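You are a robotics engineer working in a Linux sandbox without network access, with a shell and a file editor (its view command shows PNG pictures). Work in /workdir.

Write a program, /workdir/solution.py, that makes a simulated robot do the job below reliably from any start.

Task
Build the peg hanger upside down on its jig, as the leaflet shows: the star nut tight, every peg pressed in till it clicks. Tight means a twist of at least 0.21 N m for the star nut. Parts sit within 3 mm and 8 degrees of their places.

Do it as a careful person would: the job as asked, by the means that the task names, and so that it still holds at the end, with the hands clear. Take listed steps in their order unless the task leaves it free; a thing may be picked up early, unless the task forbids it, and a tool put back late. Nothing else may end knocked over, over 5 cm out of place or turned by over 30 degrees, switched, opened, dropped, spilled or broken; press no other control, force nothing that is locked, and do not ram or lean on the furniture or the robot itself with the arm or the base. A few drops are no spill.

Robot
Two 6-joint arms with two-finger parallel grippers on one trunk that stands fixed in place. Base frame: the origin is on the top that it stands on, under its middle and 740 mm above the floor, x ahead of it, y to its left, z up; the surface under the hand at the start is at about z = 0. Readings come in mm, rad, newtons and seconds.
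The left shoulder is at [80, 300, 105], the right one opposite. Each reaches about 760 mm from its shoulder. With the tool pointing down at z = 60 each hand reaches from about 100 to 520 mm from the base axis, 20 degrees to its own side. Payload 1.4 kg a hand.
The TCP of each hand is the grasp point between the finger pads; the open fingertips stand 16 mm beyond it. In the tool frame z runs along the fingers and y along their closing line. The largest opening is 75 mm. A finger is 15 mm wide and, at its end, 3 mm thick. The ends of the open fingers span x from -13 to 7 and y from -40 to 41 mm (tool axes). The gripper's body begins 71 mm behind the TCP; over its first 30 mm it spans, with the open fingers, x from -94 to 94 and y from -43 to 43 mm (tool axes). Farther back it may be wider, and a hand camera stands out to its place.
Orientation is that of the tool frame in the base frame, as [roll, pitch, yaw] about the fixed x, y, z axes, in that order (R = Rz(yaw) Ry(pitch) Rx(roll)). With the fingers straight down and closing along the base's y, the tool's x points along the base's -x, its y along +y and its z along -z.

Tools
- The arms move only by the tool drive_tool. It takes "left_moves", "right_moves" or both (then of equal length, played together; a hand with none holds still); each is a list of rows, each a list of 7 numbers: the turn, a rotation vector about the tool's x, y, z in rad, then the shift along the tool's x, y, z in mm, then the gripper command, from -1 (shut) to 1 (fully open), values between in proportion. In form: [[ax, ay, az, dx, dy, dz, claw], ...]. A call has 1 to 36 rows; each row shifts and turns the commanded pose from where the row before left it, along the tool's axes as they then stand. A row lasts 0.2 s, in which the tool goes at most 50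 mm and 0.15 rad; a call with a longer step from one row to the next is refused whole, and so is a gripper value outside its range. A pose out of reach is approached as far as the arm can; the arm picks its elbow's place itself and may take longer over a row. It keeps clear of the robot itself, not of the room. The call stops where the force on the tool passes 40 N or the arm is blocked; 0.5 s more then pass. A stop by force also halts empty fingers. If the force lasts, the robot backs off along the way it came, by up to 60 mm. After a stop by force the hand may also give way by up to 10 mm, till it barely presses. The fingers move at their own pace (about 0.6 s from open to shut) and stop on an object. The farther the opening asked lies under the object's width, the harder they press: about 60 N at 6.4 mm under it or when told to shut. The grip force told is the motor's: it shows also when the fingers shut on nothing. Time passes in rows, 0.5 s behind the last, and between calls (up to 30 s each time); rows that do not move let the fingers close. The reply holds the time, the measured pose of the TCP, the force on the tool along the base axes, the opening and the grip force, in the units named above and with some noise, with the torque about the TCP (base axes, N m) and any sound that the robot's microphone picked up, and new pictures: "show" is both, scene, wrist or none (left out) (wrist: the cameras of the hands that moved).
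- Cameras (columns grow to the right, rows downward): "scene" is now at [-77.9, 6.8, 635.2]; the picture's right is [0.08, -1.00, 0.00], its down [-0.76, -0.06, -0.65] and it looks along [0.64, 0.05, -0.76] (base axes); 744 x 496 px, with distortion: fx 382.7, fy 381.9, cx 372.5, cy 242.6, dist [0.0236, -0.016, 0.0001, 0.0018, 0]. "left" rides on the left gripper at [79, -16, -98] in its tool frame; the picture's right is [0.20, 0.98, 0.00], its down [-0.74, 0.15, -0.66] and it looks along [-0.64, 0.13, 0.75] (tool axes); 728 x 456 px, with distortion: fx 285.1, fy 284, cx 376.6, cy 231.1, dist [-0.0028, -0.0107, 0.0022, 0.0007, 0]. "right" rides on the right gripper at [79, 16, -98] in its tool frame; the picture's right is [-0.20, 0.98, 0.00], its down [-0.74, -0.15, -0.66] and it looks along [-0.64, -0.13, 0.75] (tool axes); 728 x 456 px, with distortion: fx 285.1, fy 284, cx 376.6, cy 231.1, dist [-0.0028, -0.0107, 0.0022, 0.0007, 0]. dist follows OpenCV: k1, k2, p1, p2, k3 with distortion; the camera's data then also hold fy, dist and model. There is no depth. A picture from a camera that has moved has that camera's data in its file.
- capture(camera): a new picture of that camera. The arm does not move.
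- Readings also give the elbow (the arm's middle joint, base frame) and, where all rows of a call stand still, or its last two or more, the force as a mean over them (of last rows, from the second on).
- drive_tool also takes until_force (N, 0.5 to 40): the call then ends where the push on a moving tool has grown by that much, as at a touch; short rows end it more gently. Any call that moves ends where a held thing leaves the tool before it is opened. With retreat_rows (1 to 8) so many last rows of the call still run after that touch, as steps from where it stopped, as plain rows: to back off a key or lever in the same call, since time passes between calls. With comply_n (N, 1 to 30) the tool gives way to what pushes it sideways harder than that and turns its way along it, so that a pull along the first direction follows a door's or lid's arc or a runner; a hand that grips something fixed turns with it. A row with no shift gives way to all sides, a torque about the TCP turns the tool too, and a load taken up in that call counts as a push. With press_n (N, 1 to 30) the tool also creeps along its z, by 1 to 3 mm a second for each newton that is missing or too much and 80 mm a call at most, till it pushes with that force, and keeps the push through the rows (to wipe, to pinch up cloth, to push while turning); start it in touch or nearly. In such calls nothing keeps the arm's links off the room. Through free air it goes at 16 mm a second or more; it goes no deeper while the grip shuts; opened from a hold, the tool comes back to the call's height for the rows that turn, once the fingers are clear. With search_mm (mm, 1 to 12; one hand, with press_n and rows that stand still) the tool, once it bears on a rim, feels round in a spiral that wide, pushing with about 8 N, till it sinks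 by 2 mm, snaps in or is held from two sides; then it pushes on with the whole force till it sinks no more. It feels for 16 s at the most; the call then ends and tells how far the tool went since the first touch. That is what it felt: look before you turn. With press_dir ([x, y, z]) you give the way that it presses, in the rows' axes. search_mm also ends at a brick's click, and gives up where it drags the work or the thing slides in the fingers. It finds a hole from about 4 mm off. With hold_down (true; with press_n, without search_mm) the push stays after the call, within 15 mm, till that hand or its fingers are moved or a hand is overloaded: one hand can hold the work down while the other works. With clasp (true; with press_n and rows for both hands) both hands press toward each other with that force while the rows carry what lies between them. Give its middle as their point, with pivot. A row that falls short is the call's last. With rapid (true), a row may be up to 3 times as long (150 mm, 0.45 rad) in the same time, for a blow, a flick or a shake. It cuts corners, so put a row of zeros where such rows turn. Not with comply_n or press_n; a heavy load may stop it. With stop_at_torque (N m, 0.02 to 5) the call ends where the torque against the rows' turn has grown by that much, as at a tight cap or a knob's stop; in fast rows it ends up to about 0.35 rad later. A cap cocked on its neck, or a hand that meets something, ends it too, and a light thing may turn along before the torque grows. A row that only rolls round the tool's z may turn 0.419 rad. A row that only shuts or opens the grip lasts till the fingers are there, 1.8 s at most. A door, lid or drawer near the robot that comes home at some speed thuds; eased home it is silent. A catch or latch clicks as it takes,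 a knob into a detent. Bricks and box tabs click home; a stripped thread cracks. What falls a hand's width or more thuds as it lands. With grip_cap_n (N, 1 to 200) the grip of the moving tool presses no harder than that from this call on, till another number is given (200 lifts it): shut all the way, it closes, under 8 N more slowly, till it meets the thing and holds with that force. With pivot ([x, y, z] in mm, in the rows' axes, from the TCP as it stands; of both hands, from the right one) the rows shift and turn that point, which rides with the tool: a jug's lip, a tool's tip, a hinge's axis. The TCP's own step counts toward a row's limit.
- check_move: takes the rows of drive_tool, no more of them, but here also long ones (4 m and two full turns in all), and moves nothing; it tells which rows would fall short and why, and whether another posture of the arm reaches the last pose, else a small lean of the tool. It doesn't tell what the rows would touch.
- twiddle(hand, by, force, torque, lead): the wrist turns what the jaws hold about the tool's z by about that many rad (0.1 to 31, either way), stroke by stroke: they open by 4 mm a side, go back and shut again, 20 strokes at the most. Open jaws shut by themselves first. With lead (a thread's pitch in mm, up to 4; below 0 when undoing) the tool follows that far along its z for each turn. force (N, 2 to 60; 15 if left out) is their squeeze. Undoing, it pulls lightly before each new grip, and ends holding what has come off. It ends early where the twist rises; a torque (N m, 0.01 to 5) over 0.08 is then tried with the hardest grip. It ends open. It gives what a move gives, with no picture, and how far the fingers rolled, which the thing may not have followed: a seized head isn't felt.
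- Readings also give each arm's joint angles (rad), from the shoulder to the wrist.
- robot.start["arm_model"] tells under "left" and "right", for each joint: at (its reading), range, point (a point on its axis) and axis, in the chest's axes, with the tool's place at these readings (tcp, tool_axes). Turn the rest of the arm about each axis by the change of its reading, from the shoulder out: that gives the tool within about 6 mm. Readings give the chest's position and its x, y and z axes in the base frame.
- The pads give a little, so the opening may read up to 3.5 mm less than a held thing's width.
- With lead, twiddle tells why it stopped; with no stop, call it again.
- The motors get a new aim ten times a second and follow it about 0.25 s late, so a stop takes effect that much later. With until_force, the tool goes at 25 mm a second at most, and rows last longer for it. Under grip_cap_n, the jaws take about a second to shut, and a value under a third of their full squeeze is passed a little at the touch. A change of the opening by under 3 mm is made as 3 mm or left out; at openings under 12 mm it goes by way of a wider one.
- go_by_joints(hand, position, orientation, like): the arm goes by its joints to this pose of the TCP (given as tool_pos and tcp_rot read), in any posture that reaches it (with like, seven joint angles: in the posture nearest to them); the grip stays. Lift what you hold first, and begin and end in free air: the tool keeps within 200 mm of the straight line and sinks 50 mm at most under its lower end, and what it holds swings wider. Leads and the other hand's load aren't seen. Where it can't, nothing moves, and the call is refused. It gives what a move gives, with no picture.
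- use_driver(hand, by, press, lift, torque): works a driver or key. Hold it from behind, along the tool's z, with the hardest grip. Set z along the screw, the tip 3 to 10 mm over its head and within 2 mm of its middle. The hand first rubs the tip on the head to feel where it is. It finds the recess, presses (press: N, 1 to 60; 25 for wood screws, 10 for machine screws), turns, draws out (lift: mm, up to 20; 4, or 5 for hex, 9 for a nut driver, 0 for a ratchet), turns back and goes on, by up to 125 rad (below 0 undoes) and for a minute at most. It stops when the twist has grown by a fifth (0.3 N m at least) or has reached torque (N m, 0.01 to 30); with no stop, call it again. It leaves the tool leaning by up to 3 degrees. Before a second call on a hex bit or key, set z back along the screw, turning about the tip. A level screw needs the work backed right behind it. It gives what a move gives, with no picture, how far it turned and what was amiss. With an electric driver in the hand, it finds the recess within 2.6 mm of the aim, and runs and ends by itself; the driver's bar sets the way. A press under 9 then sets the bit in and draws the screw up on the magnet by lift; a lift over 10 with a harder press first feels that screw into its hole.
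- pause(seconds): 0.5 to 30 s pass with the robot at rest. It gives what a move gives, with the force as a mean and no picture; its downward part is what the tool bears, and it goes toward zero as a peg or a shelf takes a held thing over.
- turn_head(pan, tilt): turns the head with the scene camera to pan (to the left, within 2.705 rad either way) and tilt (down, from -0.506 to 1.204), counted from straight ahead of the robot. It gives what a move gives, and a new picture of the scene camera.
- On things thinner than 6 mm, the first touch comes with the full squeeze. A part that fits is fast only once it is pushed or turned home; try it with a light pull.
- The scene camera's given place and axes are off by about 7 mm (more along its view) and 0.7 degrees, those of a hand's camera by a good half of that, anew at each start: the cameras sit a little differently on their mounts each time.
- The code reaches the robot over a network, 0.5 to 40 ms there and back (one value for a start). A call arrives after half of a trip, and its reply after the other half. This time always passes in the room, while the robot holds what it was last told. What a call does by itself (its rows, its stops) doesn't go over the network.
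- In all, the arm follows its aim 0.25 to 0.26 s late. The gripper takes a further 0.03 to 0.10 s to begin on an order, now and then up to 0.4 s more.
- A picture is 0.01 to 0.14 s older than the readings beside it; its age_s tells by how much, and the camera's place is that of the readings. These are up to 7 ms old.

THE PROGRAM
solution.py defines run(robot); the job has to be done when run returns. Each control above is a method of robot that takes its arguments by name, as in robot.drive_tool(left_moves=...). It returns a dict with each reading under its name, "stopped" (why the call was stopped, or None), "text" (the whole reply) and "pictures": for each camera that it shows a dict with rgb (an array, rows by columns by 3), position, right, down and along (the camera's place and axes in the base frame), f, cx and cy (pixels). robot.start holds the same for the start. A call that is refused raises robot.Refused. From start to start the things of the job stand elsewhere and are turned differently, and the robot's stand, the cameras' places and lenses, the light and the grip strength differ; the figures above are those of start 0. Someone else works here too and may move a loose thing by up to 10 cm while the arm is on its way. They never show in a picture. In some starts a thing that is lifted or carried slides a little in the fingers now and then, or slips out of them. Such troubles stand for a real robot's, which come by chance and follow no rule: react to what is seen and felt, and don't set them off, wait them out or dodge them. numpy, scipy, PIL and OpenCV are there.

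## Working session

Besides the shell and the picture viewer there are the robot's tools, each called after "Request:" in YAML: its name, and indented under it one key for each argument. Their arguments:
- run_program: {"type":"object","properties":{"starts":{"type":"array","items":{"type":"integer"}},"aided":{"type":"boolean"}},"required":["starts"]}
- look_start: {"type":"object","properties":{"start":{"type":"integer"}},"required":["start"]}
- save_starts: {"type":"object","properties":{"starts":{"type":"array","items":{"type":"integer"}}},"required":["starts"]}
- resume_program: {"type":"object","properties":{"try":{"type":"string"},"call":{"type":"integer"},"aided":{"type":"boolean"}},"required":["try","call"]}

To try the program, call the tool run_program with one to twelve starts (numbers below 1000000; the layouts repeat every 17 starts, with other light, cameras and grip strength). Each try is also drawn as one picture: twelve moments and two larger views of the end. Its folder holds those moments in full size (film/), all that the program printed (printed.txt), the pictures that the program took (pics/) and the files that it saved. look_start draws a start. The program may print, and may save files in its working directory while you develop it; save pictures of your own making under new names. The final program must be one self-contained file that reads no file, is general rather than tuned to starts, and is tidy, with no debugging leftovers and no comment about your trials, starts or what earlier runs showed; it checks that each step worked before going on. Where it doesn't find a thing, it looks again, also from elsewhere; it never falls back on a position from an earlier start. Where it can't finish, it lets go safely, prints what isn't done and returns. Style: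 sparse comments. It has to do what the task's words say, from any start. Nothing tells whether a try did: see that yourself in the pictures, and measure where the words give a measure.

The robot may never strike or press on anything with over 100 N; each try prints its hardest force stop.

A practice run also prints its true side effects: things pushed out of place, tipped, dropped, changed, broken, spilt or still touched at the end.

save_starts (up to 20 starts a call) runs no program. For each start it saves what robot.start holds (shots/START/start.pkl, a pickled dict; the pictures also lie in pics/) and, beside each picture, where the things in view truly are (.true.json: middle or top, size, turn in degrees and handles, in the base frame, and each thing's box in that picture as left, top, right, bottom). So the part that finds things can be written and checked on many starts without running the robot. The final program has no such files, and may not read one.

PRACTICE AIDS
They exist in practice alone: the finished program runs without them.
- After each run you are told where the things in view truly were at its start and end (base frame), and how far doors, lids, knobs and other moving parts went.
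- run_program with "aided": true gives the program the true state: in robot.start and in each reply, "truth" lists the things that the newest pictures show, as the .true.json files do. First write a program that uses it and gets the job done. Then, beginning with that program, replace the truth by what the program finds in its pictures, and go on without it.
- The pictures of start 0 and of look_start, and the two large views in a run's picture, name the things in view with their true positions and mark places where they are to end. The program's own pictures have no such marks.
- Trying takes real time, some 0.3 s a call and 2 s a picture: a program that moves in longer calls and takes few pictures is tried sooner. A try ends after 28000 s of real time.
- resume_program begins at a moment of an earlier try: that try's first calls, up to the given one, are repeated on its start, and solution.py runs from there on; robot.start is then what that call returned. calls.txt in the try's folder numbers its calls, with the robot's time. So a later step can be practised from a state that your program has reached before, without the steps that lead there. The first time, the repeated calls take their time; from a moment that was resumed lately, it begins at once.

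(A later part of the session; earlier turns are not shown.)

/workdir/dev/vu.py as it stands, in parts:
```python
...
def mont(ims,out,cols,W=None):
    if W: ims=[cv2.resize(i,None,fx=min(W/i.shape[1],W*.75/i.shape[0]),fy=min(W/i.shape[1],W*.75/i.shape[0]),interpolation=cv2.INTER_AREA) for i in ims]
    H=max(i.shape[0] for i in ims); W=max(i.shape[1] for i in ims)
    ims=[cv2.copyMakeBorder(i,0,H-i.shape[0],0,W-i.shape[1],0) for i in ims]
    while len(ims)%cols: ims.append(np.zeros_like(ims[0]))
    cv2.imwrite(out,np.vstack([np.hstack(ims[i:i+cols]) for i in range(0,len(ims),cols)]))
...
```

```bash
cd /workdir && cat src/g_job.py dev/trace.py dev/e3.py dev/e4.py dev/e5.py
```

```text
# ---------------------------------------------------------------- the job

class Job(Bench):
    def seats(self, kind):
        """The free seats for a kind of part, each as the list of poses in which the part may sit there."""
        if kind == 'bar':
            seats = [[self.hub @ T @ upright(PIN_AT, 0, PLATE_Z)] for T in QUARTERS]
        elif kind in SOCKET_AT:
            seats = [[bar.T @ upright(SOCKET_AT[kind], 0, SOCKET_TOP, yaw) for yaw in (0, np.pi)]
                     for bar in self.all('bar', 'placed')]
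        else:
            z = PLATE_Z + BAR_TOP + dict(disc=0, nut=DISC_TOP, green=DISC_TOP + NUT_TOP)[kind]
            seats = [[self.hub @ upright(0, 0, z, yaw * DEG) for yaw in range(0, 360, 90 if kind == 'green' else 20)]]
        return [seat for seat in seats if all(norm((t.T - seat[0])[:2, 3]) > 12 for t in self.all(kind, 'placed'))]

    def seat_near(self, kind, T):
        """The seat's pose that is most like T."""
        return min(itertools.chain(*self.seats(kind)), key=lambda S: norm(offset(S, T) * [1, 1, 1, 20, 20, 20]))

    def inspect(self, part):
        """Looks at a loose part from near by."""
        target = apply(part.T, part.shape.middle)
        for distance, swing in ((185, 0), (170, .7), (170, -.7)):
            (_, q), arm = min([(viewpoint(arm, target, Obstacles(self.standing()), distance, swing), arm)
                               for arm in self.arms], key=lambda entry: entry[0][0])
            self.take_turn(arm)
            arm.open(Arm.WIDEST)
            self.go(arm, q)
            self.look(arm)
            if part.checked:
                return
        raise Trouble(f'cannot make out the {part.kind}')

    def see_again(self, arm, part):
        body = self.look(arm)[1].get(part)
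        if body is None or not body.found(25):
            part.state = 'lost'
            raise Trouble(f'the {part.kind} is not where it was')

    def find_again(self, part):
        for arm in self.arms:
            self.park(arm)
        for view in self.scene_views():
            self.align_scene(view)
            for found in self.spot(view, part.kind, 1, self.hub[:3, 3], 600):
                part.T, part.state, part.checked = found.T, 'loose', False
                return
        raise Trouble(f'cannot find the {part.kind}')

    def fetch(self, kind):
        for _ in range(3):
            try:
                for part in self.all(kind, 'lost'):
                    self.find_again(part)
                parts, seats = self.all(kind, 'loose'), self.seats(kind)
                for part in parts:
                    if not part.checked:
                        self.inspect(part)
                _, (part, j, arm, grasp) = plan_step(self.arms, parts, seats, self.standing(*parts))
                self.pick(arm, part, grasp)
                return arm, grasp, self.seats(kind)[j]
            except Trouble:
                pass

    def pick(self, arm, part, grasp):
        self.take_turn(arm)
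        arm.open(grasp.opening)

        def over(height):
            goal = part.T @ grasp.T
            return arm.lifted(inverse(arm.hand, goal), goal[2, 3] + height)
        self.go(arm, over(85))
        self.see_again(arm, part)
        arm.follow([over(85), over(clear_above(part.kind))], 20)
        self.see_again(arm, part)
        goal = part.T @ grasp.T
        arm.follow([over(clear_above(part.kind)), over(13)], 10)
        for height in (8, 4, 0):
            arm.track(forward(arm.hand, over(height)))
        arm.settle(goal, .9)
        hold = inv(arm.T) @ part.T
        arm.shut()
        if abs(arm.gap - grasp.width + 1.5) > 4:
            raise Trouble(f'missed the {part.kind}')
        arm.held, arm.hold, part.state = part, hold, 'held'
        start = arm.T
        arm.slide(shifted(start, UP * (STEM + 4)), 5) if part.kind in PEG_HEIGHT else None
        arm.follow([arm.lifted(arm.q, start[2, 3] + 45)], 15)
        self.look(arm, [1.5, 1.5, 1.5, .03, .05, .03])

    def tool_for(self, arm, T, height=0.):
        return shifted(T, UP * height) @ inv(arm.hold)

    def bring_over(self, arm, seat):
        """Brings the held part just over its seat; returns the seat's pose as last seen."""
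        kind = arm.held.kind
        ways = Options([arm], kind, [seat], ENTRY[kind] + 9, self.standing(), [held_grasp(arm)]).costs(0, ())
        if not ways:
            raise Trouble(f'cannot reach the seat of the {kind}')
        T = next(iter(ways.values()))[1]
        near = inverse(arm.hand, self.tool_for(arm, T, ENTRY[kind] + 9))
        self.go(arm, arm.lifted(near, forward(arm.hand, near)[2, 3] + 25))
        self.look(arm)
        T = self.seat_near(kind, T)
        arm.slide(self.tool_for(arm, T, ENTRY[kind] + 12), 8)
        for height in (9, 6.5, 4):
            arm.track(self.tool_for(arm, T, ENTRY[kind] + height))
        return self.aim_at(arm, T)

    def aim_at(self, arm, T):
        kind = arm.held.kind
        self.look(arm)
        T = self.seat_near(kind, T)
        goal, point = self.tool_for(arm, T, ENTRY[kind] + 3), apply(arm.hold, UP * -STEM * (kind in PEG_HEIGHT))
        arm.track(goal)
        arm.settle(goal, .6, point)
        return T

    def height(self, arm, T):
        return (arm.T @ arm.hold - T)[2, 3]

    def feel_in(self, arm, T):
        """Dabs the held part on its seat and around it till it sinks in; returns where the seat turned out to be."""
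        entry, point = ENTRY[arm.held.kind], apply(arm.hold, UP * -STEM * (arm.held.kind in PEG_HEIGHT))
        for step in np.vstack([(0, 0), ring(1.3, 6), ring(2.5, 10)]):
            S = shifted(T, np.r_[step, 0])
            arm.track(self.tool_for(arm, S, entry + 2.5))
            arm.settle(self.tool_for(arm, S, entry + 2.5), .6, point, 4)
            for depth, gain in ((.5, .5), (3, .2), (5.5, 0)):
                arm.track(self.tool_for(arm, S, entry - depth), gain, upward=0)
            if self.height(arm, T) < entry - 2.8:
                return shifted(S, (arm.T @ arm.hold - S)[:3, 3] * [.6, .6, 0])
        arm.track(self.tool_for(arm, T, entry + 3))
        raise Trouble(f'the {arm.held.kind} does not go in')

    def lower(self, arm, T):
        """Lowers the held part along its pin or stud as far as it goes."""
        for height in [*np.arange(ENTRY[arm.held.kind] - 8, 0, -5), -1, -2.5]:
            arm.track(self.tool_for(arm, T, height), .2, upward=0)
            if self.height(arm, T) > max(height, 0) + 3.5:
                break
        return self.height(arm, T)

    def let_go(self, arm):
        part, arm.held = arm.held, None
        part.T, part.state = arm.T @ arm.hold, 'placed'
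        arm.open(arm.gap + 18)
        arm.follow([arm.lifted(arm.q, arm.T[2, 3] + z) for z in (10, clear_above(part.kind) + 15)], 10)


def held_grasp(arm):
    grasp = Grasp(np.zeros(3), 0, 0, arm.gap + 1.5)
    grasp.T = inv(arm.hold)
    return grasp


# ======== development harness (not part of the final program) ========
import pickle, time, os, traceback
np.set_printoptions(suppress=True, linewidth=200, precision=1, floatmode='fixed')
LOG = open('trace.txt', 'w'); LOOKS = []; CALLS = []; T0 = time.time(); NCALL = [0]
def say(*a):
    print(f'[{NCALL[0]}]', *a, file=LOG, flush=True)
def _wrap(cls, name, before=None, after=None):
    f = getattr(cls, name)
    def g(self, *a, **k):
        if before: before(self, *a, **k)
        r = f(self, *a, **k)
        if after: after(self, r, *a, **k)
        return r
    setattr(cls, name, g)
_call = Link.call
def _traced(self, tool, **kw):
    r = _call(self, tool, **kw); NCALL[0] += 1
    CALLS.append((tool, kw, {k: v for k, v in r.items() if k != 'pictures'}))
    extra = [l for l in r['text'].split('\n') if l and not re.match(r'(left|right)_|t:|chest|head|(left|right) joints', l)]
    if (extra and tool not in ('capture', 'turn_head')) or r['stopped']: say('   ', tool, r['stopped'], extra)
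    return r
Link.call = _traced
def _after_look(self, r, arm, *a, **k):
    view, bodies = r
    say(f'look#{len(LOOKS)}', arm.hand[0], 'cam', offset(view.expected, view.T) * [1, 1, 1, 57, 57, 57],
        ' '.join(f"{t.kind[:2]}{'*' if b.held else ''}:{b.support:.2f}/{b.seen:.0f}" for t, b in bodies.items() if b.seen > 8))
    if arm.held in bodies:
        b = bodies[arm.held]; M = arm.mount
        A, B = M @ b.expected, M @ b.T
        say('      hold moved (tool axes)', B[:3, 3] - A[:3, 3], rotvec(B[:3, :3] @ A[:3, :3].T) * 57, 'part at', (inv(self.hub) @ arm.T @ arm.hold)[:3, 3], rotvec((inv(self.hub) @ arm.T @ arm.hold)[:3, :3]) * 57.3)
    LOOKS.append(dict(n=NCALL[0], hand=arm.hand, rgb=view.rgb.astype(np.uint8), K=view.K, dist=view.dist, T=view.T, expected=view.expected, spread=view.spread, hidden=np.packbits(view.hidden),
        bodies=[(t.kind, t.state, b.T, b.expected, b.slack, b.held, b.support, b.seen) for t, b in bodies.items()], mount=arm.mount, gap=arm.gap, hub=self.hub))
_wrap(Bench, 'look', after=_after_look)
def _after_settle(self, r, goal, tol, point=(0, 0, 0), *a, **k):
    say('   settle', r, 'miss', apply(self.T, point) - apply(goal, point), 'lag', (self.aim - self.reading) * 1000)
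_wrap(Arm, 'settle', after=_after_settle)
def _after_track(self, r, goal, *a, **k):
    say('      track miss', apart(goal, self.T) * [1, 1, 1, 57, 57, 57], 'lead', apart(forward(self.hand, self.wanted), forward(self.hand, self.aim))[:3], 'F', np.array(r[self.hand + '_force']))
_wrap(Arm, 'track', after=_after_track)
_wrap(Arm, 'shut', after=lambda s, r, *a, **k: say('   shut', s.gap, r[s.hand + '_grasp_force']))
def _cal(s, r, arm):
    k = Calibration.FIRST[arm.hand]; x = s.calibration.x
    say('calibrated', arm.hand, x[k:k + 6] * 57.3, x[k + 18:k + 24] * [1, 1, 1, 57, 57, 57], 'hub', s.hub[:2, 3], yaw_of(s.hub) * 57.3)
_wrap(Bench, 'calibrate', after=_cal)
_wrap(Bench, 'survey', after=lambda s, r: say('survey', [(t.kind, t.T[:2, 3].round().tolist(), round(yaw_of(t.T) * 57.3)) for t in s.things]))
_wrap(Job, 'pick', before=lambda s, arm, part, g: say('PICK', arm.hand, part.kind, part.T[:3, 3], 'lean', round(g.lean * 57.3), 'at', g.T[:3, 3], 'heading', round(yaw_of(pose(R=g.T[:3, :3] @ FLIP)) * 57.3), f'real {time.time() - T0:.0f}'))
_init = Trouble.__init__
def _trouble(self, *a): say('TROUBLE', *a); _init(self, *a)
Trouble.__init__ = _trouble
def checkpoint(job, name):
    ix = lambda t: None if t is None else job.things.index(t)
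    state = dict(things=[{k: v for k, v in vars(t).items() if k != 'shape'} for t in job.things], cal=vars(job.calibration),
        arms=[dict(aim=a.aim, wanted=a.wanted, claw=a.claw, camera_seat=a.camera_seat, hold=a.hold, held=ix(a.held)) for a in job.arms], n=NCALL[0],
        rest={k: v for k, v in vars(job).items() if isinstance(v, (int, float, str, bool, np.ndarray))})
    pickle.dump(state, open(f'cp_{name}_{NCALL[0]}.pkl', 'wb')); say('CHECKPOINT', name)
def restore(robot, path):
    state = pickle.load(open('/workdir/runs/' + path, 'rb'))
    class Fake: start = {**robot.start, **{k: v for k, v in pickle.load(open('/workdir/shots/0/start.pkl', 'rb')).items() if k not in robot.start or k == 'pictures'}}
    job = Job(Fake); job.link.robot = robot
    for d in state['things']:
        t = Thing(d['kind'], d['T']); vars(t).update(d); job.things.append(t)
    vars(job.calibration).update(state['cal']); vars(job).update(state['rest'])
    for a, d in zip(job.arms, state['arms']):
        a.wanted = d['aim']; vars(a).update(d); a.held = None if d['held'] is None else job.things[d['held']]
    NCALL[0] = state['n']
    job.link.call('pause', seconds=0.5)
    return job
def status(job, arm, label=''):
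    r = job.link.reply; h = arm.hand
    P = inv(job.hub) @ arm.T @ (arm.hold if arm.held else np.eye(4))
    say('  ', label, 't', r['t'], 'at', P[:3, 3], rotvec(P[:3, :3]) * 57.3, 'lag', (arm.aim - arm.reading) * 1000, 'F', r.get(h + '_mean force', r[h + '_force']), 'M', r[h + '_moment'], 'gap', arm.gap)
def run(robot):
    try:
        experiment(robot)
    except Exception:
        say(traceback.format_exc()); print(traceback.format_exc()[-1200:])
    finally:
        pickle.dump(LOOKS, open('looks.pkl', 'wb')); pickle.dump(CALLS, open('calls.pkl', 'wb')); say(f'real {time.time() - T0:.0f}')

def assembly(job, label=''):
    J = job.jig
    say('   ASSEMBLY', label, ' '.join(f"{t.kind[:2]}{(inv(J) @ t.T)[:3, 3]}{wrap(yaw_of(inv(J) @ t.T), np.pi / 2 if t.kind != 'nut' else np.pi / 3) * 57.3:.1f}" for t in job.things if t.state == 'placed'))
def experiment(robot):
    job = Job(robot); job.find_jig()
    for arm in job.arms: job.park(arm)
    job.survey()
    for arm in job.arms[::-1]: job.calibrate(arm)
    for kind in ['bar'] * 4 + ['disc']:
        arm, grasp, seat = job.fetch(kind); part = arm.held
        T = job.bring_over(arm, seat)
        say('lower', job.lower(arm, T)); status(job, arm)
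        job.let_go(arm)
        job.look(arm); say('placed', offset(T, part.T) * [1, 1, 1, 57, 57, 57])
    checkpoint(job, 'disc')
    arm, grasp, seat = job.fetch('nut')
    T = job.bring_over(arm, seat)
    checkpoint(job, 'nut')
def experiment(robot):
    job = restore(robot, '010_start0/cp_nut_208.pkl'); arm = job.arms[1]; nut = arm.held
    job.all('hub')[0].state = 'placed'
    job.look(arm); assembly(job)
    T = job.aim_at(arm, arm.T @ arm.hold); assembly(job)
    T = job.feel_in(arm, T); status(job, arm, 'in')
    say('lowered', job.lower(arm, T)); status(job, arm, 'low')
    job.let_go(arm); job.look(arm); assembly(job)
    checkpoint(job, 'nut_on')
    job.park(arm); arm = job.arms[0]
    radial = np.arctan2(*(nut.T[:3, 3] - BASE[arm.hand])[1::-1])
    def tool(heading, up=0): return shifted(pose(nut.T[:3, 3]) @ Grasp((0, 0, 12), heading, 20 * DEG, 32).T, UP * up)
    def start(): return radial + 60 * DEG + wrap(yaw_of(nut.T) + 30 * DEG - radial - 60 * DEG + 20 * DEG, 60 * DEG) - 20 * DEG
    arm.open(50)
    job.go(arm, arm.lifted(inverse(arm.hand, tool(radial)), 200)); job.look(arm); assembly(job)
    a = start(); say('start', (a - radial) * 57.3)
    arm.follow([arm.lifted(inverse(arm.hand, tool(radial + (a - radial) * k)), 200) for k in (.3, .6, 1)], 16)
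    arm.slide(tool(a, 8), 8); arm.track(tool(a, 4)); arm.track(tool(a))
    for n in range(26):
        arm.settle(tool(a), .7); arm.shut()
        for k in range(1, 7):
            arm.track(tool(a - k * 20 * DEG, -.07 * k - .5), .5, upward=0)
            if k in (2, 4, 6): say('    ', k, apart(tool(a - k * 20 * DEG), arm.T) * [1, 1, 1, 57, 57, 57], job.link.reply['left_moment'], job.link.reply['left_force'], arm.gap)
        arm.open(50); nut.T = shifted(nut.T, -UP * .42)
        arm.follow([inverse(arm.hand, tool(a - k * 10 * DEG)) for k in range(11, 0, -1)], 16); arm.track(tool(a), .5)
        job.look(arm); assembly(job, n); a = start()
        if n % 4 == 3: checkpoint(job, f'stroke{n}')
        if job.link.reply['t'] > 1e4: break
        if (inv(job.jig) @ nut.T)[2, 3] < 125.6: checkpoint(job, 'near'); break
def experiment(robot):
    job = restore(robot, '014_start0/cp_near_445.pkl'); arm = job.arms[0]; nut = job.all('nut')[0]
    radial = np.arctan2(*(nut.T[:3, 3] - BASE[arm.hand])[1::-1])
    def tool(heading, up=0): return shifted(pose(nut.T[:3, 3]) @ Grasp((0, 0, 12), heading, 20 * DEG, 32).T, UP * up)
    def start(): return radial + 60 * DEG + wrap(yaw_of(nut.T) + 30 * DEG - radial - 60 * DEG + 20 * DEG, 60 * DEG) - 20 * DEG
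    a = start(); done = 0
    for n in range(4):
        arm.settle(tool(a), .7); arm.shut()
        for k in range(3, 121, 3):
            r = arm.track(tool(a - k * DEG, -.5), 0, upward=0)
            say('    ', n, k, apart(tool(a - k * DEG), arm.T) * [1, 1, 1, 57, 57, 57], r['left_moment'], arm.gap)
            if r['left_moment'][2] > .3 and not done: checkpoint(job, 'snug'); done = 1
            if r['left_moment'][2] > 1.2 or 'crack' in r['text']: done = 2; break
        arm.open(50)
        if done == 2: break
        arm.follow([inverse(arm.hand, tool(a - k * 10 * DEG)) for k in range(11, 0, -1)], 16); arm.track(tool(a), .5)
        job.look(arm); assembly(job, n); a = start()
    job.look(arm); assembly(job, n)
```

```bash
cd /workdir && ls; ls runs; ls runs/015_start0; cat dev/vu.py dev/p1.py; cat /tmp/k1.py; tail -30 runs/015_start0/trace.txt
```

```text
build.sh
dev
pics
runs
shots
solution.py
src
start0
002_start16
003_start0
004_start0
005_start0
006_start0
007_start0
008_start0
009_start0
010_start0
011_start0
012_start0
013_start0
014_start0
015_start0
calls.pkl
calls.txt
cp_snug_556.pkl
film
film.png
looks.pkl
pics
printed.txt
solution.py
trace.txt
import pickle,time,json,sys,glob,os
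for f in sorted(glob.glob('/workdir/src/*.py')): exec(compile(open(f).read(),f,'exec'))
np.set_printoptions(suppress=True, linewidth=170, precision=2)
def load(run): return pickle.load(open(f'/workdir/runs/{run}/log.pkl','rb'))
def shot(s): return pickle.load(open(f'/workdir/shots/{s}/start.pkl','rb'))
def truth(s):
    T={}
    for f in glob.glob(f'/workdir/shots/{s}/pics/*.true.json'):
        for t in json.load(open(f))['things']: T[(t['name'],tuple(t['centre']))]=t
    return list(T.values())
def draw(view,bodies,sc=3,box=None,rot=True,blockers=(),gamma=.75):
    im=cv2.resize((255*(view.rgb/255)**gamma).astype(np.uint8)[...,::-1],None,fx=sc,fy=sc,interpolation=cv2.INTER_CUBIC)
    pts=[]
    if len(bodies): solids=solids_seen(view,[*bodies,*blockers])
    for b in bodies:
        idx=visible_edges(view,b,solids)[0]
        uv=view.pixels(apply(b.in_camera(view),b.shape.points[idx])); pts.append(uv)
        for u,v in (uv+.5)*sc-.5: cv2.circle(im,(int(u*16),int(v*16)),14,(255,0,255),-1,cv2.LINE_AA,4)
    if box is not None:
        p=np.vstack([pts[i] for i in box])
        if len(p):
            lo=np.maximum(p.min(0)-15,0)*sc; hi=(p.max(0)+15)*sc
            im=im[int(lo[1]):int(hi[1]),int(lo[0]):int(hi[0])]
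    return im[::-1,::-1].copy() if rot else im
def mont(ims,out,cols,W=None):
    if W: ims=[cv2.resize(i,None,fx=min(W/i.shape[1],W*.75/i.shape[0]),fy=min(W/i.shape[1],W*.75/i.shape[0]),interpolation=cv2.INTER_AREA) for i in ims]
    H=max(i.shape[0] for i in ims); W=max(i.shape[1] for i in ims)
    ims=[cv2.copyMakeBorder(i,0,H-i.shape[0],0,W-i.shape[1],0) for i in ims]
    while len(ims)%cols: ims.append(np.zeros_like(ims[0]))
    cv2.imwrite(out,np.vstack([np.hstack(ims[i:i+cols]) for i in range(0,len(ims),cols)]))
def looks(run): return pickle.load(open(f'/workdir/runs/{run}/looks.pkl','rb'))
def unpack(L):
    v=View.__new__(View); v.rgb=L['rgb'].astype(np.float32); v.K=L['K']; v.dist=L['dist']; v.T=L['T']; v.expected=L['expected']; v.spread=L['spread']
    v.size=np.array(v.rgb.shape[1::-1]); v.hidden=np.unpackbits(L['hidden'])[:v.rgb.shape[0]*v.rgb.shape[1]].reshape(v.rgb.shape[:2])>0; v.maps={}
    B=[]
    for kind,state,T,exp,slack,held,sup,seen in L['bodies']:
        b=Body(SHAPES[kind],T,slack,held); b.expected=exp; b.kind=kind; b.state=state; B.append(b)
    return v,B
def around(v,B,X,half,sc=5,marks=True):
    u,w=v.project(np.array(X,float)[None])[0]
    im=draw(v,B if marks else [],sc,rot=False)
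    x0,y0=int(max(u-half,0)*sc),int(max(w-half*.75,0)*sc)
    return im[y0:y0+int(1.5*half*sc),x0:x0+int(2*half*sc)][::-1,::-1].copy()
exec(open('/workdir/dev/vu.py').read())
HUBS={0:(320,50,45),1:(320,50,45),2:(320,150,45),3:(316,-241,45),4:(318,55,45),5:(315,-55,45),6:(320,50,45),7:(315,-50,45),8:(312,48,45),9:(320,150,45),10:(325,50,45),11:(320,50,45),12:(312,-48,45),13:(322,50,45),14:(325,50,45),15:(332,92,0),16:(397,163,0)}
LEAF={0:(234,77,-2),1:(236,-109,-1),2:(227,-86,4),3:(227,102,-2),4:(240,-82,-1),5:(232,45,-8),6:(243,34,4),7:(245,52,0),8:(213,-133,9),9:(228,26,-9),10:(247,-11,0),11:(250,-79,1),12:(253,122,0),13:(240,55,2),14:(256,111,-2),15:(227,-13,-50),16:(242,-98,-42)}
def layout(s):
    x,y,a=HUBS[s]; H=upright(x,y,0,a*DEG); lx,ly,la=LEAF[s]
    things=[Thing('hub',H,'fixed'),Thing('jig',H,'fixed'),Thing('leaflet',upright(x,y,0,la*DEG)@upright(lx,ly),'fixed')]
    for t in truth(s):
        n=t['name']; T=upright(*t['centre'][:2],0,t['yaw']*DEG)
        if n=='hanger arm': things.append(Thing('bar',T@upright(-62,0)))
        elif n=='lock disc': things.append(Thing('disc',T))
        elif n=='star nut': things.append(Thing('nut',T))
        elif n=='peg stand': things.append(Thing('stand',T,'fixed'))
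        elif n.endswith('peg'): things.append(Thing(n.split()[-2],shifted(T,UP*15)))
    return H,things
def seats_of(H,kind):
    half=upright(0,0,0,np.pi)
    if kind=='bar': return [[H@Q@upright(PIN_AT,0,PLATE_Z)] for Q in QUARTERS]
    if kind in SOCKET_AT: return [[H@Q@upright(PIN_AT+SOCKET_AT[kind],0,PLATE_Z+SOCKET_TOP)@x for x in (np.eye(4),half)] for Q in QUARTERS]
    z=PLATE_Z+BAR_TOP+{'disc':0,'nut':DISC_TOP,'green':DISC_TOP+NUT_TOP}[kind]
    return [[H@upright(0,0,z,a*DEG) for a in range(0,360,90 if kind=='green' else 30)]]
class R: pass
if __name__=='__main__':
  for s in map(int,sys.argv[1:]):
    r=R(); r.start=shot(s); link=Link(r); cal=Calibration(); cal.x[[3,27]]=-2.3*DEG
    arms=[Arm(link,cal,h) for h in HANDS]; H,things=layout(s); out=[]; t0=time.time()
    for kind in ('bar','disc','nut','yellow','red','green'):
        seats=seats_of(H,kind); o=[]
        while parts:=[t for t in things if t.kind==kind and t.state=='loose']:
            cost,(part,j,arm,g)=plan_step(arms,parts,seats,[t for t in things if t not in parts])
            o.append(f'{arm.hand[0].upper()}{g.lean/DEG:.0f}'+('s' if g.width==16 and kind!='bar' else '') if arm else f'--({cost:.0f})')
            part.T=seats.pop(j)[0]; part.state='placed'
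        out.append(kind[0]+':'+' '.join(o))
    print(s,' | '.join(out),round(time.time()-t0),flush=True)
exec(open('/workdir/dev/vu.py').read())
import re
def series(run,hand,aim0):
    C=pickle.load(open(f'runs/{run}/calls.pkl','rb')); T=forward(hand,aim0); out=[]
    for tool,kw,r in C:
        for row in kw.get(hand+'_moves',[]): T=nudged(T,np.r_[row[3:6],row[:3]])
        if tool!='drive_tool' or hand+'_moves' not in kw: continue
        if r['stopped']: break
        q=inverse(hand,read_pose(r,hand)); J=jacobian(hand,q); J[:3]/=1000
        tau=J.T@np.r_[r[hand+'_force'],r[hand+'_moment']]
        out.append(np.r_[inverse(hand,T)-q,tau,q])
    return np.array(out)
cp=pickle.load(open('runs/014_start0/cp_near_445.pkl','rb')); A=series('015_start0','left',cp['arms'][0]['aim'])
cp=pickle.load(open('runs/010_start0/cp_nut_208.pkl','rb')); B=series('014_start0','left',cp['arms'][0]['aim']); D=series('011_start0','right',cp['arms'][1]['aim'])
import matplotlib; matplotlib.use('Agg'); import matplotlib.pyplot as plt
f,ax=plt.subplots(2,3,figsize=(15,9))
for j in range(6):
    for X in (A,B,D): ax.flat[j].plot(X[:,j]*1000,-X[:,6+j],'.')
    ax.flat[j].grid(); ax.flat[j].set_title(f'J{j+1}')
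plt.savefig('/tmp/o.png')
[575]      2 66 [-1.0 -0.2  0.5  0.6  0.6  3.9] [-0.02, -0.18, 0.72] 31.9
[576]       track miss [-1.4 -0.2  1.1  0.6  0.7  3.9] lead [0.0 0.0 0.0] F [-9.7  4.4 -0.4]
[576]      2 69 [-1.4 -0.2  0.6  0.6  0.7  3.9] [-0.13, -0.68, 0.68] 31.8
[577]       track miss [-1.3  1.0  1.2  0.5  0.8  4.1] lead [0.0 0.0 0.0] F [-4.5  0.0 -0.3]
[577]      2 72 [-1.3  1.0  0.7  0.5  0.8  4.1] [0.11, -0.24, 0.81] 31.9
[578]       track miss [-1.4  1.1  1.2  0.4  0.8  4.5] lead [0.0 0.0 0.0] F [-6.9  0.1 -0.1]
[578]      2 75 [-1.4  1.1  0.7  0.4  0.8  4.5] [0.16, -0.31, 0.88] 31.9
[579]       track miss [-1.3  1.0  1.2  0.5  0.9  4.7] lead [0.0 0.0 0.0] F [-9.4  2.4  0.7]
[579]      2 78 [-1.3  1.0  0.7  0.5  0.9  4.7] [0.05, -0.44, 1.05] 31.9
[580]       track miss [-1.4  1.3  1.3  0.8  1.0  4.7] lead [0.0 0.0 0.0] F [-4.7  0.8 -0.5]
[580]      2 81 [-1.4  1.3  0.8  0.8  1.0  4.7] [0.0, -0.15, 0.85] 31.9
[581]       track miss [-1.3  1.3  1.5  0.7  1.3  5.2] lead [0.0 0.0 0.0] F [-9.3  3.9  0.4]
[581]      2 84 [-1.3  1.3  1.0  0.7  1.3  5.2] [-0.15, -0.6, 0.87] 32.1
[582]       track miss [-1.1  1.7  1.6  0.7  1.2  5.5] lead [0.0 0.0 0.0] F [-4.0 -0.9 -0.6]
[582]      2 87 [-1.1  1.7  1.1  0.7  1.2  5.5] [0.2, -0.34, 1.03] 32.1
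[583]       track miss [-1.1  1.6  1.5  0.8  1.3  5.5] lead [0.0 0.0 0.0] F [-8.8  2.1  0.3]
[583]      2 90 [-1.1  1.6  1.0  0.8  1.3  5.5] [0.06, -0.48, 1.1] 32.1
[584]       track miss [-1.6  1.2  1.7  0.8  1.3  5.5] lead [0.0 0.0 0.0] F [ 0.4 -4.7  2.1]
[584]      2 93 [-1.6  1.2  1.2  0.8  1.3  5.5] [0.1, -0.36, 1.13] 32.1
[585]       track miss [-1.5  1.4  1.4  0.8  1.2  5.9] lead [0.0 0.0 0.0] F [-5.7  0.2  0.0]
[585]      2 96 [-1.5  1.4  0.9  0.8  1.2  5.9] [-0.01, -0.41, 1.16] 32.1
[586]       track miss [-1.4  1.5  1.4  0.7  1.3  6.2] lead [0.0 0.0 0.0] F [-6.2 -0.2  0.6]
[586]      2 99 [-1.4  1.5  0.9  0.7  1.3  6.2] [0.09, -0.43, 1.2] 32.1
[587]       track miss [-1.5  1.0  1.2  0.7  1.6  5.7] lead [0.0 0.0 0.0] F [-5.7  0.1 -0.2]
[587]      2 102 [-1.5  1.0  0.7  0.7  1.6  5.7] [0.08, -0.46, 1.15] 32.2
[588]       track miss [-1.5  1.1  1.3  0.9  1.6  6.3] lead [0.0 0.0 0.0] F [-1.8 -3.3  0.2]
[588]      2 105 [-1.5  1.1  0.8  0.9  1.6  6.3] [0.06, -0.51, 1.33] 32.2
[590] look#2 l cam [ 0.4  0.0 -0.2  0.1  0.1  0.1] hu:0.52/108 ji:0.62/115 st:0.37/10 ye:0.52/18 ye:0.72/43 ba:0.19/158 ba:0.14/146 ba:0.13/127 di:0.80/154 nu:0.71/224 ba:0.08/47
[590]    ASSEMBLY 2 hu[ 0.2 -0.3 -0.0]-0.0 ba[ 1.9 26.6 94.1]-0.8 ba[ -2.1 -26.9  93.8]-0.5 ba[27.1 -2.2 93.8]-3.0 di[  0.4  -0.8 107.6]-40.0 nu[ -0.2  -1.5 124.8]-19.9 ba[-27.1   1.6  93.9]-0.6
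[590] real 864
```

View /workdir/start0/pics/000_scene.png

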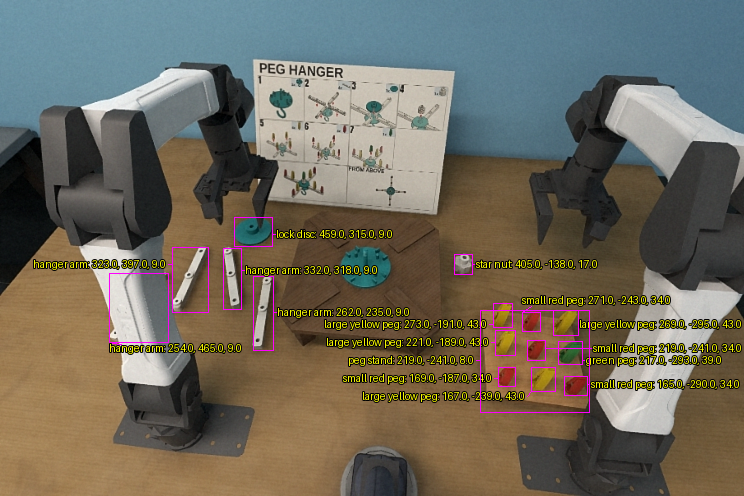

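```bash
cd /workdir && sed -i '/^import matplotlib/,$d' /tmp/k1.py && cat >> /tmp/k1.py <<'E'
np.set_printoptions(precision=3)
ims=[]
for j in range(6):
    im=np.full((400,500,3),255,np.uint8)
    X=np.vstack([A,B,D]); xs=X[:,j]*1000; ys=-X[:,6+j]
    x0,x1,y0,y1=xs.min(),xs.max(),ys.min(),ys.max()
    for S,c in ((A,(0,0,255)),(B,(255,0,0)),(D,(0,150,0))):
        for x,y in zip(S[:,j]*1000,-S[:,6+j]): cv2.circle(im,(int(20+460*(x-x0)/(x1-x0)),int(380-340*(y-y0)/(y1-y0))),2,c,-1)
    k=np.polyfit(xs/1000,ys,1)
    cv2.putText(im,f'J{j+1} x {x0:.0f}..{x1:.0f} y {y0:.2f}..{y1:.2f} k {k[0]:.1f}',(5,20),0,.55,(0,0,0),1); ims.append(im)
    for S in (A,B,D):
        p=np.polyfit(S[:,j],-S[:,6+j],1); print(j+1,p,np.std(np.polyval(p,S[:,j])+S[:,6+j]),np.std(S[:,j])*1000)
mont(ims,'/tmp/o.png',3)
E
python /tmp/k1.py
```

```text
1 [48.976  0.404] 0.3176131833901348 3.8303922549306906
1 [35.745  0.24 ] 0.34703519318006704 5.274685187673521
1 [128.949  -0.167] 0.3278311635510734 2.089043286405571
2 [0.286 0.352] 0.4677660580004403 3.7538765094653423
2 [-14.15    0.106] 0.5534681406846874 4.651051664124422
2 [42.975 -0.123] 1.1258343103581498 4.998313797433365
3 [63.597 -0.833] 1.1797908197131128 4.797647232102054
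3 [36.442 -0.138] 1.3584809194156842 6.098672464646602
3 [123.195  -1.221] 1.8900583349056737 6.458674842194964
4 [ 3.404 -0.211] 0.9690107436383473 6.103574042324232
4 [-13.305  -0.208] 1.0385679088802513 6.24953140495644
4 [-39.76   -0.508] 1.5794587683146437 5.722901178449776
5 [7.618 0.181] 0.13961835729446562 7.442782714281853
5 [11.962  0.075] 0.1561185876408311 5.90260412106359
5 [-11.756  -0.032] 0.10627730594249828 3.7257207462273234
6 [ 9.781 -0.16 ] 0.11133755084469892 32.290286246978766
6 [11.825 -0.102] 0.1362565780609513 8.832404611359502
6 [18.037  0.047] 0.20752128973951733 3.9239708114742227
```

View /tmp/o.png

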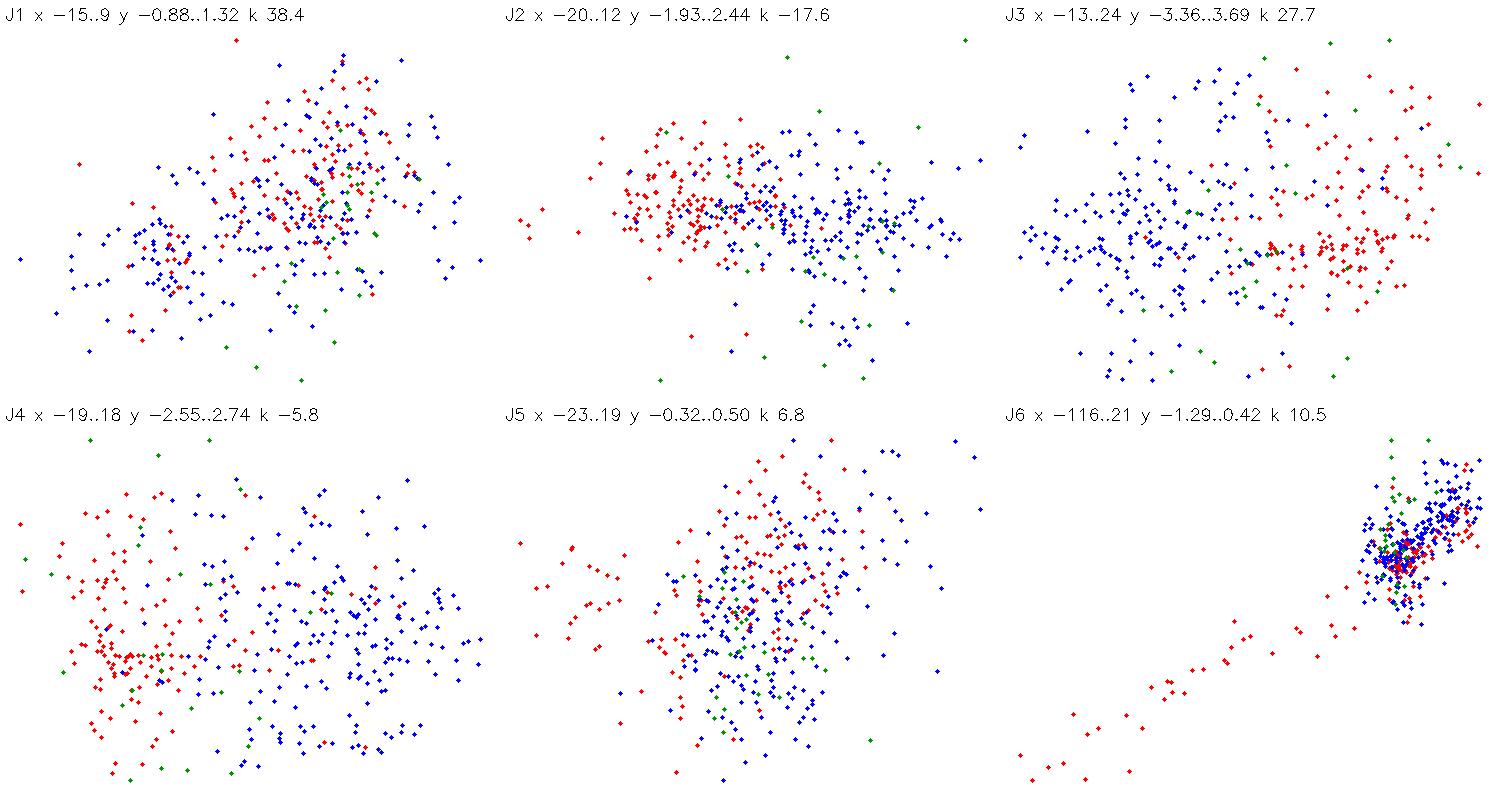

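```bash
cd /workdir && grep ASSEMBLY runs/014_start0/trace.txt runs/015_start0/trace.txt | cut -d: -f2- | cut -c1-230; egrep -v "track miss|look#|settle" runs/015_start0/trace.txt | sed -n '75,112p'
```

```text
[210]    ASSEMBLY  hu[-0.0 -0.0 -0.1]-0.1 ba[ 0.4 27.0 93.7]-0.0 ba[  0.2 -26.3  93.6]0.2 ba[27.1 -0.0 93.5]-0.2 di[ -0.4  -0.5 107.5]-40.1 ba[-27.2   0.2  93.8]0.1
[212]    ASSEMBLY  hu[-0.1  0.0 -0.1]-0.1 ba[ 0.3 27.0 93.8]-0.0 ba[  0.2 -26.3  93.6]0.2 ba[27.1 -0.0 93.5]-0.2 di[ -0.5  -0.4 107.5]-40.1 ba[-27.2   0.2  93.8]0.1
[222]    ASSEMBLY  hu[-0.1  0.0 -0.1]-0.1 ba[-0.8 27.0 93.7]-0.3 ba[ -0.5 -27.0  93.7]0.4 ba[26.6 -0.2 93.4]-0.1 di[  0.0  -0.2 107.6]-40.1 nu[  0.7   0.2 132.3]-21.1 ba[-27.2   0.2  93.8]0.1
[226]    ASSEMBLY  hu[-0.3 -0.2 -0.1]0.2 ba[-0.8 27.0 93.7]-0.3 ba[ -0.5 -27.2  93.7]0.2 ba[26.3 -0.8 93.5]-0.1 di[  0.2  -0.7 107.6]-40.0 nu[  0.1  -1.3 132.0]-20.5 ba[-26.8  -0.0  93.8]-0.2
[241]    ASSEMBLY 0 hu[ 0.1 -0.2 -0.1]-3.5 ba[ 2.1 26.8 93.9]-0.0 ba[ -1.9 -27.1  93.6]0.1 ba[26.7 -2.2 93.6]-2.0 di[  0.3  -1.1 107.6]-40.0 nu[  1.2  -1.3 131.7]-19.4 ba[-27.0   1.8  93.7]0.1
[257]    ASSEMBLY 1 hu[ 0.0 -0.1 -0.1]-3.7 ba[ 2.1 26.9 93.9]-0.2 ba[ -2.1 -27.2  93.6]0.1 ba[26.9 -2.4 93.6]-1.8 di[  0.3  -0.9 107.6]-40.0 nu[  1.4  -1.2 131.2]-19.9 ba[-27.0   2.1  93.7]0.1
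[268]    ASSEMBLY 2 hu[ 0.1 -0.3 -0.1]-3.5 ba[ 2.1 26.7 94.0]-0.3 ba[ -2.0 -27.1  93.6]0.1 ba[27.0 -2.4 93.6]-2.1 di[  0.5  -0.9 107.6]-40.0 nu[  1.3  -1.5 130.8]-20.4 ba[-27.0   1.8  93.7]-0.0
[279]    ASSEMBLY 3 hu[ 0.3 -0.2 -0.0]-3.5 ba[ 2.4 26.8 94.0]-0.2 ba[ -1.8 -27.0  93.7]0.1 ba[27.1 -2.3 93.7]-2.1 di[  0.8  -0.7 107.7]-40.0 nu[  1.7  -1.4 130.4]-20.0 ba[-26.5   2.1  93.7]0.4
[292]    ASSEMBLY 4 hu[-0.0 -0.2 -0.0]-3.7 ba[ 2.1 26.7 94.1]-0.4 ba[ -2.2 -27.0  93.7]0.1 ba[27.0 -2.5 93.7]-2.3 di[  0.4  -0.6 107.7]-40.0 nu[  1.4  -1.4 130.0]-19.8 ba[-27.1   2.1  93.8]0.1
[304]    ASSEMBLY 5 hu[-0.1 -0.3 -0.1]-3.4 ba[ 1.9 26.5 94.0]-0.4 ba[ -2.1 -27.0  93.7]0.1 ba[27.0 -2.5 93.7]-2.4 di[  0.6  -0.7 107.7]-40.0 nu[  1.2  -1.4 129.5]-19.9 ba[-27.1   1.8  93.7]-0.1
[320]    ASSEMBLY 6 hu[ 0.3 -0.2 -0.1]-3.7 ba[ 2.3 26.5 94.0]-0.6 ba[ -1.9 -26.9  93.6]0.3 ba[27.1 -2.3 93.6]-2.5 di[  1.0  -0.7 107.6]-40.0 nu[  1.7  -1.3 129.0]-19.7 ba[-26.6   1.9  93.7]0.2
[333]    ASSEMBLY 7 hu[ 0.1 -0.2 -0.0]-3.6 ba[ 2.1 26.9 94.1]-1.0 ba[ -2.1 -26.9  93.7]0.0 ba[27.0 -2.3 93.7]-2.8 di[  0.7  -0.6 107.7]-40.0 nu[  1.4  -1.2 128.8]-20.0 ba[-27.1   2.0  93.8]0.0
[346]    ASSEMBLY 8 hu[ 0.3 -0.2 -0.1]-3.6 ba[ 2.3 26.9 94.0]-1.0 ba[ -1.9 -26.7  93.7]0.1 ba[27.1 -2.3 93.7]-2.8 di[  0.9  -0.8 107.7]-40.0 nu[  1.7  -1.5 128.2]-19.8 ba[-26.8   2.1  93.8]0.3
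[359]    ASSEMBLY 9 hu[ 0.0 -0.3 -0.1]-3.5 ba[ 1.9 26.7 94.0]-1.1 ba[ -2.1 -26.8  93.7]0.1 ba[27.1 -2.5 93.7]-2.8 di[  0.6  -0.7 107.7]-40.0 nu[  1.4  -1.5 127.8]-18.9 ba[-27.1   1.9  93.8]0.1
[372]    ASSEMBLY 10 hu[ 0.2 -0.2 -0.1]-3.7 ba[ 2.2 26.9 94.1]-1.1 ba[ -2.0 -26.6  93.7]0.1 ba[27.1 -2.2 93.7]-3.1 di[  0.8  -0.6 107.7]-40.0 nu[  1.7  -1.3 127.5]-18.6 ba[-26.8   2.1  93.8]0.2
[385]    ASSEMBLY 11 hu[ 0.0 -0.4 -0.0]-3.6 ba[ 2.1 26.8 94.1]-1.2 ba[ -2.2 -26.8  93.7]0.1 ba[27.1 -2.3 93.7]-3.2 di[  0.7  -0.8 107.8]-40.0 nu[  1.4  -1.5 127.1]-19.3 ba[-26.9   1.9  93.8]0.1
[402]    ASSEMBLY 12 hu[ 0.2 -0.2 -0.1]-3.7 ba[ 2.2 26.9 94.0]-1.4 ba[ -2.0 -26.7  93.7]0.1 ba[27.2 -2.3 93.7]-3.3 di[  0.9  -0.6 107.7]-40.0 nu[  1.5  -1.3 126.6]-18.4 ba[-26.7   2.1  93.8]0.0
[414]    ASSEMBLY 13 hu[ 0.1 -0.1 -0.0]-3.6 ba[ 2.0 27.1 94.1]-1.6 ba[ -2.2 -26.7  93.8]0.2 ba[27.1 -2.2 93.7]-3.3 di[  0.7  -0.5 107.8]-40.0 nu[  1.5  -1.3 126.2]-19.2 ba[-26.8   2.1  93.8]0.1
[428]    ASSEMBLY 14 hu[ 0.1 -0.3 -0.1]-3.5 ba[ 1.8 26.8 94.0]-1.6 ba[ -2.1 -26.8  93.8]-0.4 ba[27.0 -2.2 93.7]-3.5 di[  0.1  -0.7 107.7]-40.0 nu[  1.4  -1.5 125.8]-19.0 ba[-27.1   1.9  93.8]-0.6
[445]    ASSEMBLY 15 hu[ 0.2 -0.3 -0.1]-3.5 ba[ 2.0 26.9 94.0]-1.6 ba[ -2.0 -26.7  93.8]-0.9 ba[27.2 -2.2 93.7]-3.5 di[  0.2  -0.7 107.7]-40.0 nu[  1.5  -1.3 125.4]-18.9 ba[-26.9   1.9  93.8]-0.7
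[495]    ASSEMBLY 0 hu[ 0.2 -0.2 -0.1]-3.6 ba[ 2.1 26.7 94.1]-1.6 ba[ -1.9 -26.8  93.8]-0.9 ba[27.2 -2.1 93.8]-3.5 di[  0.4  -0.3 107.7]-40.0 nu[  1.4  -1.2 125.1]-19.3 ba[-26.8   2.0  93.8]-0.7
[546]    ASSEMBLY 1 hu[ 0.1 -0.3 -0.1]-3.4 ba[ 1.9 26.6 94.1]-0.8 ba[ -2.1 -26.9  93.8]-0.5 ba[27.1 -2.2 93.8]-3.0 di[  0.2  -0.8 107.7]-40.0 nu[  1.3  -1.4 124.7]-18.7 ba[-27.1   1.6  93.9]-0.6
[590]    ASSEMBLY 2 hu[ 0.2 -0.3 -0.0]-0.0 ba[ 1.9 26.6 94.1]-0.8 ba[ -2.1 -26.9  93.8]-0.5 ba[27.1 -2.2 93.8]-3.0 di[  0.4  -0.8 107.6]-40.0 nu[ -0.2  -1.5 124.8]-19.9 ba[-27.1   1.6  93.9]-0.6
[534]      1 96 [-1.4 -1.5  0.0  0.0  0.3 -0.1] [0.04, -0.13, 0.12] 31.8
[535]      1 99 [-1.1 -1.3  0.2  0.1  0.6  0.0] [-0.15, -0.34, 0.1] 31.8
[536]      1 102 [-1.3 -1.0  0.1 -0.1  0.4  0.0] [0.02, -0.12, 0.12] 31.8
[537]      1 105 [-1.7 -1.1 -0.0  0.0  0.4 -0.0] [0.06, -0.11, 0.11] 31.8
[538]      1 108 [-1.4 -1.1  0.4  0.1  0.5  0.1] [-0.07, -0.32, 0.21] 31.8
[539]      1 111 [-1.7 -1.0  0.1  0.1  0.4  0.1] [-0.07, -0.3, 0.01] 31.8
[540]      1 114 [-1.6 -1.0  0.7  0.1  0.5  0.3] [-0.16, -0.37, 0.19] 31.8
[541]      1 117 [-1.8 -0.8  0.5  0.0  0.5  0.5] [0.03, -0.26, 0.16] 31.8
[542]      1 120 [-1.7 -0.8  0.8  0.1  0.6  0.4] [-0.13, -0.53, 0.25] 31.8
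[546]    ASSEMBLY 1 hu[ 0.1 -0.3 -0.1]-3.4 ba[ 1.9 26.6 94.1]-0.8 ba[ -2.1 -26.9  93.8]-0.5 ba[27.1 -2.2 93.8]-3.0 di[  0.2  -0.8 107.7]-40.0 nu[  1.3  -1.4 124.7]-18.7 ba[-27.1   1.6  93.9]-0.6
[553]    shut 32.2 60.2
[554]      2 3 [ 2.5  0.8  0.8  0.0 -0.2  1.2] [-0.34, -0.19, 0.22] 32.2
[555]      2 6 [ 2.3  0.4  0.9  0.1 -0.0  1.3] [-0.3, -0.1, 0.19] 32.2
[556]      2 9 [ 2.0  0.0  1.0 -0.0  0.1  1.2] [-0.01, 0.13, 0.32] 32.2
[556] CHECKPOINT snug
[557]      2 12 [2.3 0.3 0.8 0.0 0.1 1.7] [0.02, 0.08, 0.29] 32.2
[558]      2 15 [ 1.8 -0.3  0.8  0.1  0.2  1.5] [-0.04, 0.1, 0.4] 32.2
[559]      2 18 [2.3 0.1 0.8 0.0 0.3 1.5] [-0.08, 0.06, 0.42] 32.2
[560]      2 21 [ 2.3 -0.0  0.8  0.1  0.4  1.8] [0.04, 0.03, 0.49] 32.2
[561]      2 24 [ 1.9 -0.6  0.7  0.1  0.4  2.1] [-0.24, 0.04, 0.42] 32.2
[562]      2 27 [ 1.9 -0.3  0.6 -0.2  0.1  2.1] [0.25, 0.19, 0.47] 32.2
[563]      2 30 [ 1.1 -1.3  0.8 -0.0  0.2  2.4] [0.15, 0.06, 0.58] 32.2
[564]      2 33 [ 1.5 -1.0  0.7 -0.0  0.2  2.8] [0.04, -0.04, 0.49] 32.2
[565]      2 36 [ 1.5 -1.0  0.7 -0.0  0.3  2.9] [-0.02, -0.01, 0.51] 32.2
[566]      2 39 [ 1.3 -1.3  0.7  0.1  0.3  3.1] [0.06, -0.03, 0.6] 32.2
[567]      2 42 [ 1.4 -1.2  0.5  0.1  0.4  3.2] [0.11, -0.04, 0.66] 32.2
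[568]      2 45 [ 1.2 -1.3  0.5  0.0  0.4  3.6] [0.07, -0.08, 0.66] 32.2
[569]      2 48 [ 1.1 -1.4  0.5  0.1  0.4  3.7] [0.06, -0.1, 0.7] 32.2
[570]      2 51 [ 1.0 -1.5  0.4 -0.1  0.5  4.1] [0.12, -0.12, 0.76] 32.2
[571]      2 54 [ 0.8 -1.6  0.5 -0.0  0.4  4.4] [0.07, -0.14, 0.75] 32.2
[572]      2 57 [ 0.4 -1.4  0.5  0.1  0.5  3.8] [0.11, -0.24, 0.78] 32.2
[573]      2 60 [-0.3 -1.1  0.6  0.3  0.6  2.8] [0.1, -0.13, 0.55] 32.2
[574]      2 63 [-0.7 -0.3  0.5  0.4  0.5  3.0] [0.15, -0.21, 0.62] 31.9
[575]      2 66 [-1.0 -0.2  0.5  0.6  0.6  3.9] [-0.02, -0.18, 0.72] 31.9
[576]      2 69 [-1.4 -0.2  0.6  0.6  0.7  3.9] [-0.13, -0.68, 0.68] 31.8
[577]      2 72 [-1.3  1.0  0.7  0.5  0.8  4.1] [0.11, -0.24, 0.81] 31.9
[578]      2 75 [-1.4  1.1  0.7  0.4  0.8  4.5] [0.16, -0.31, 0.88] 31.9
[579]      2 78 [-1.3  1.0  0.7  0.5  0.9  4.7] [0.05, -0.44, 1.05] 31.9
```

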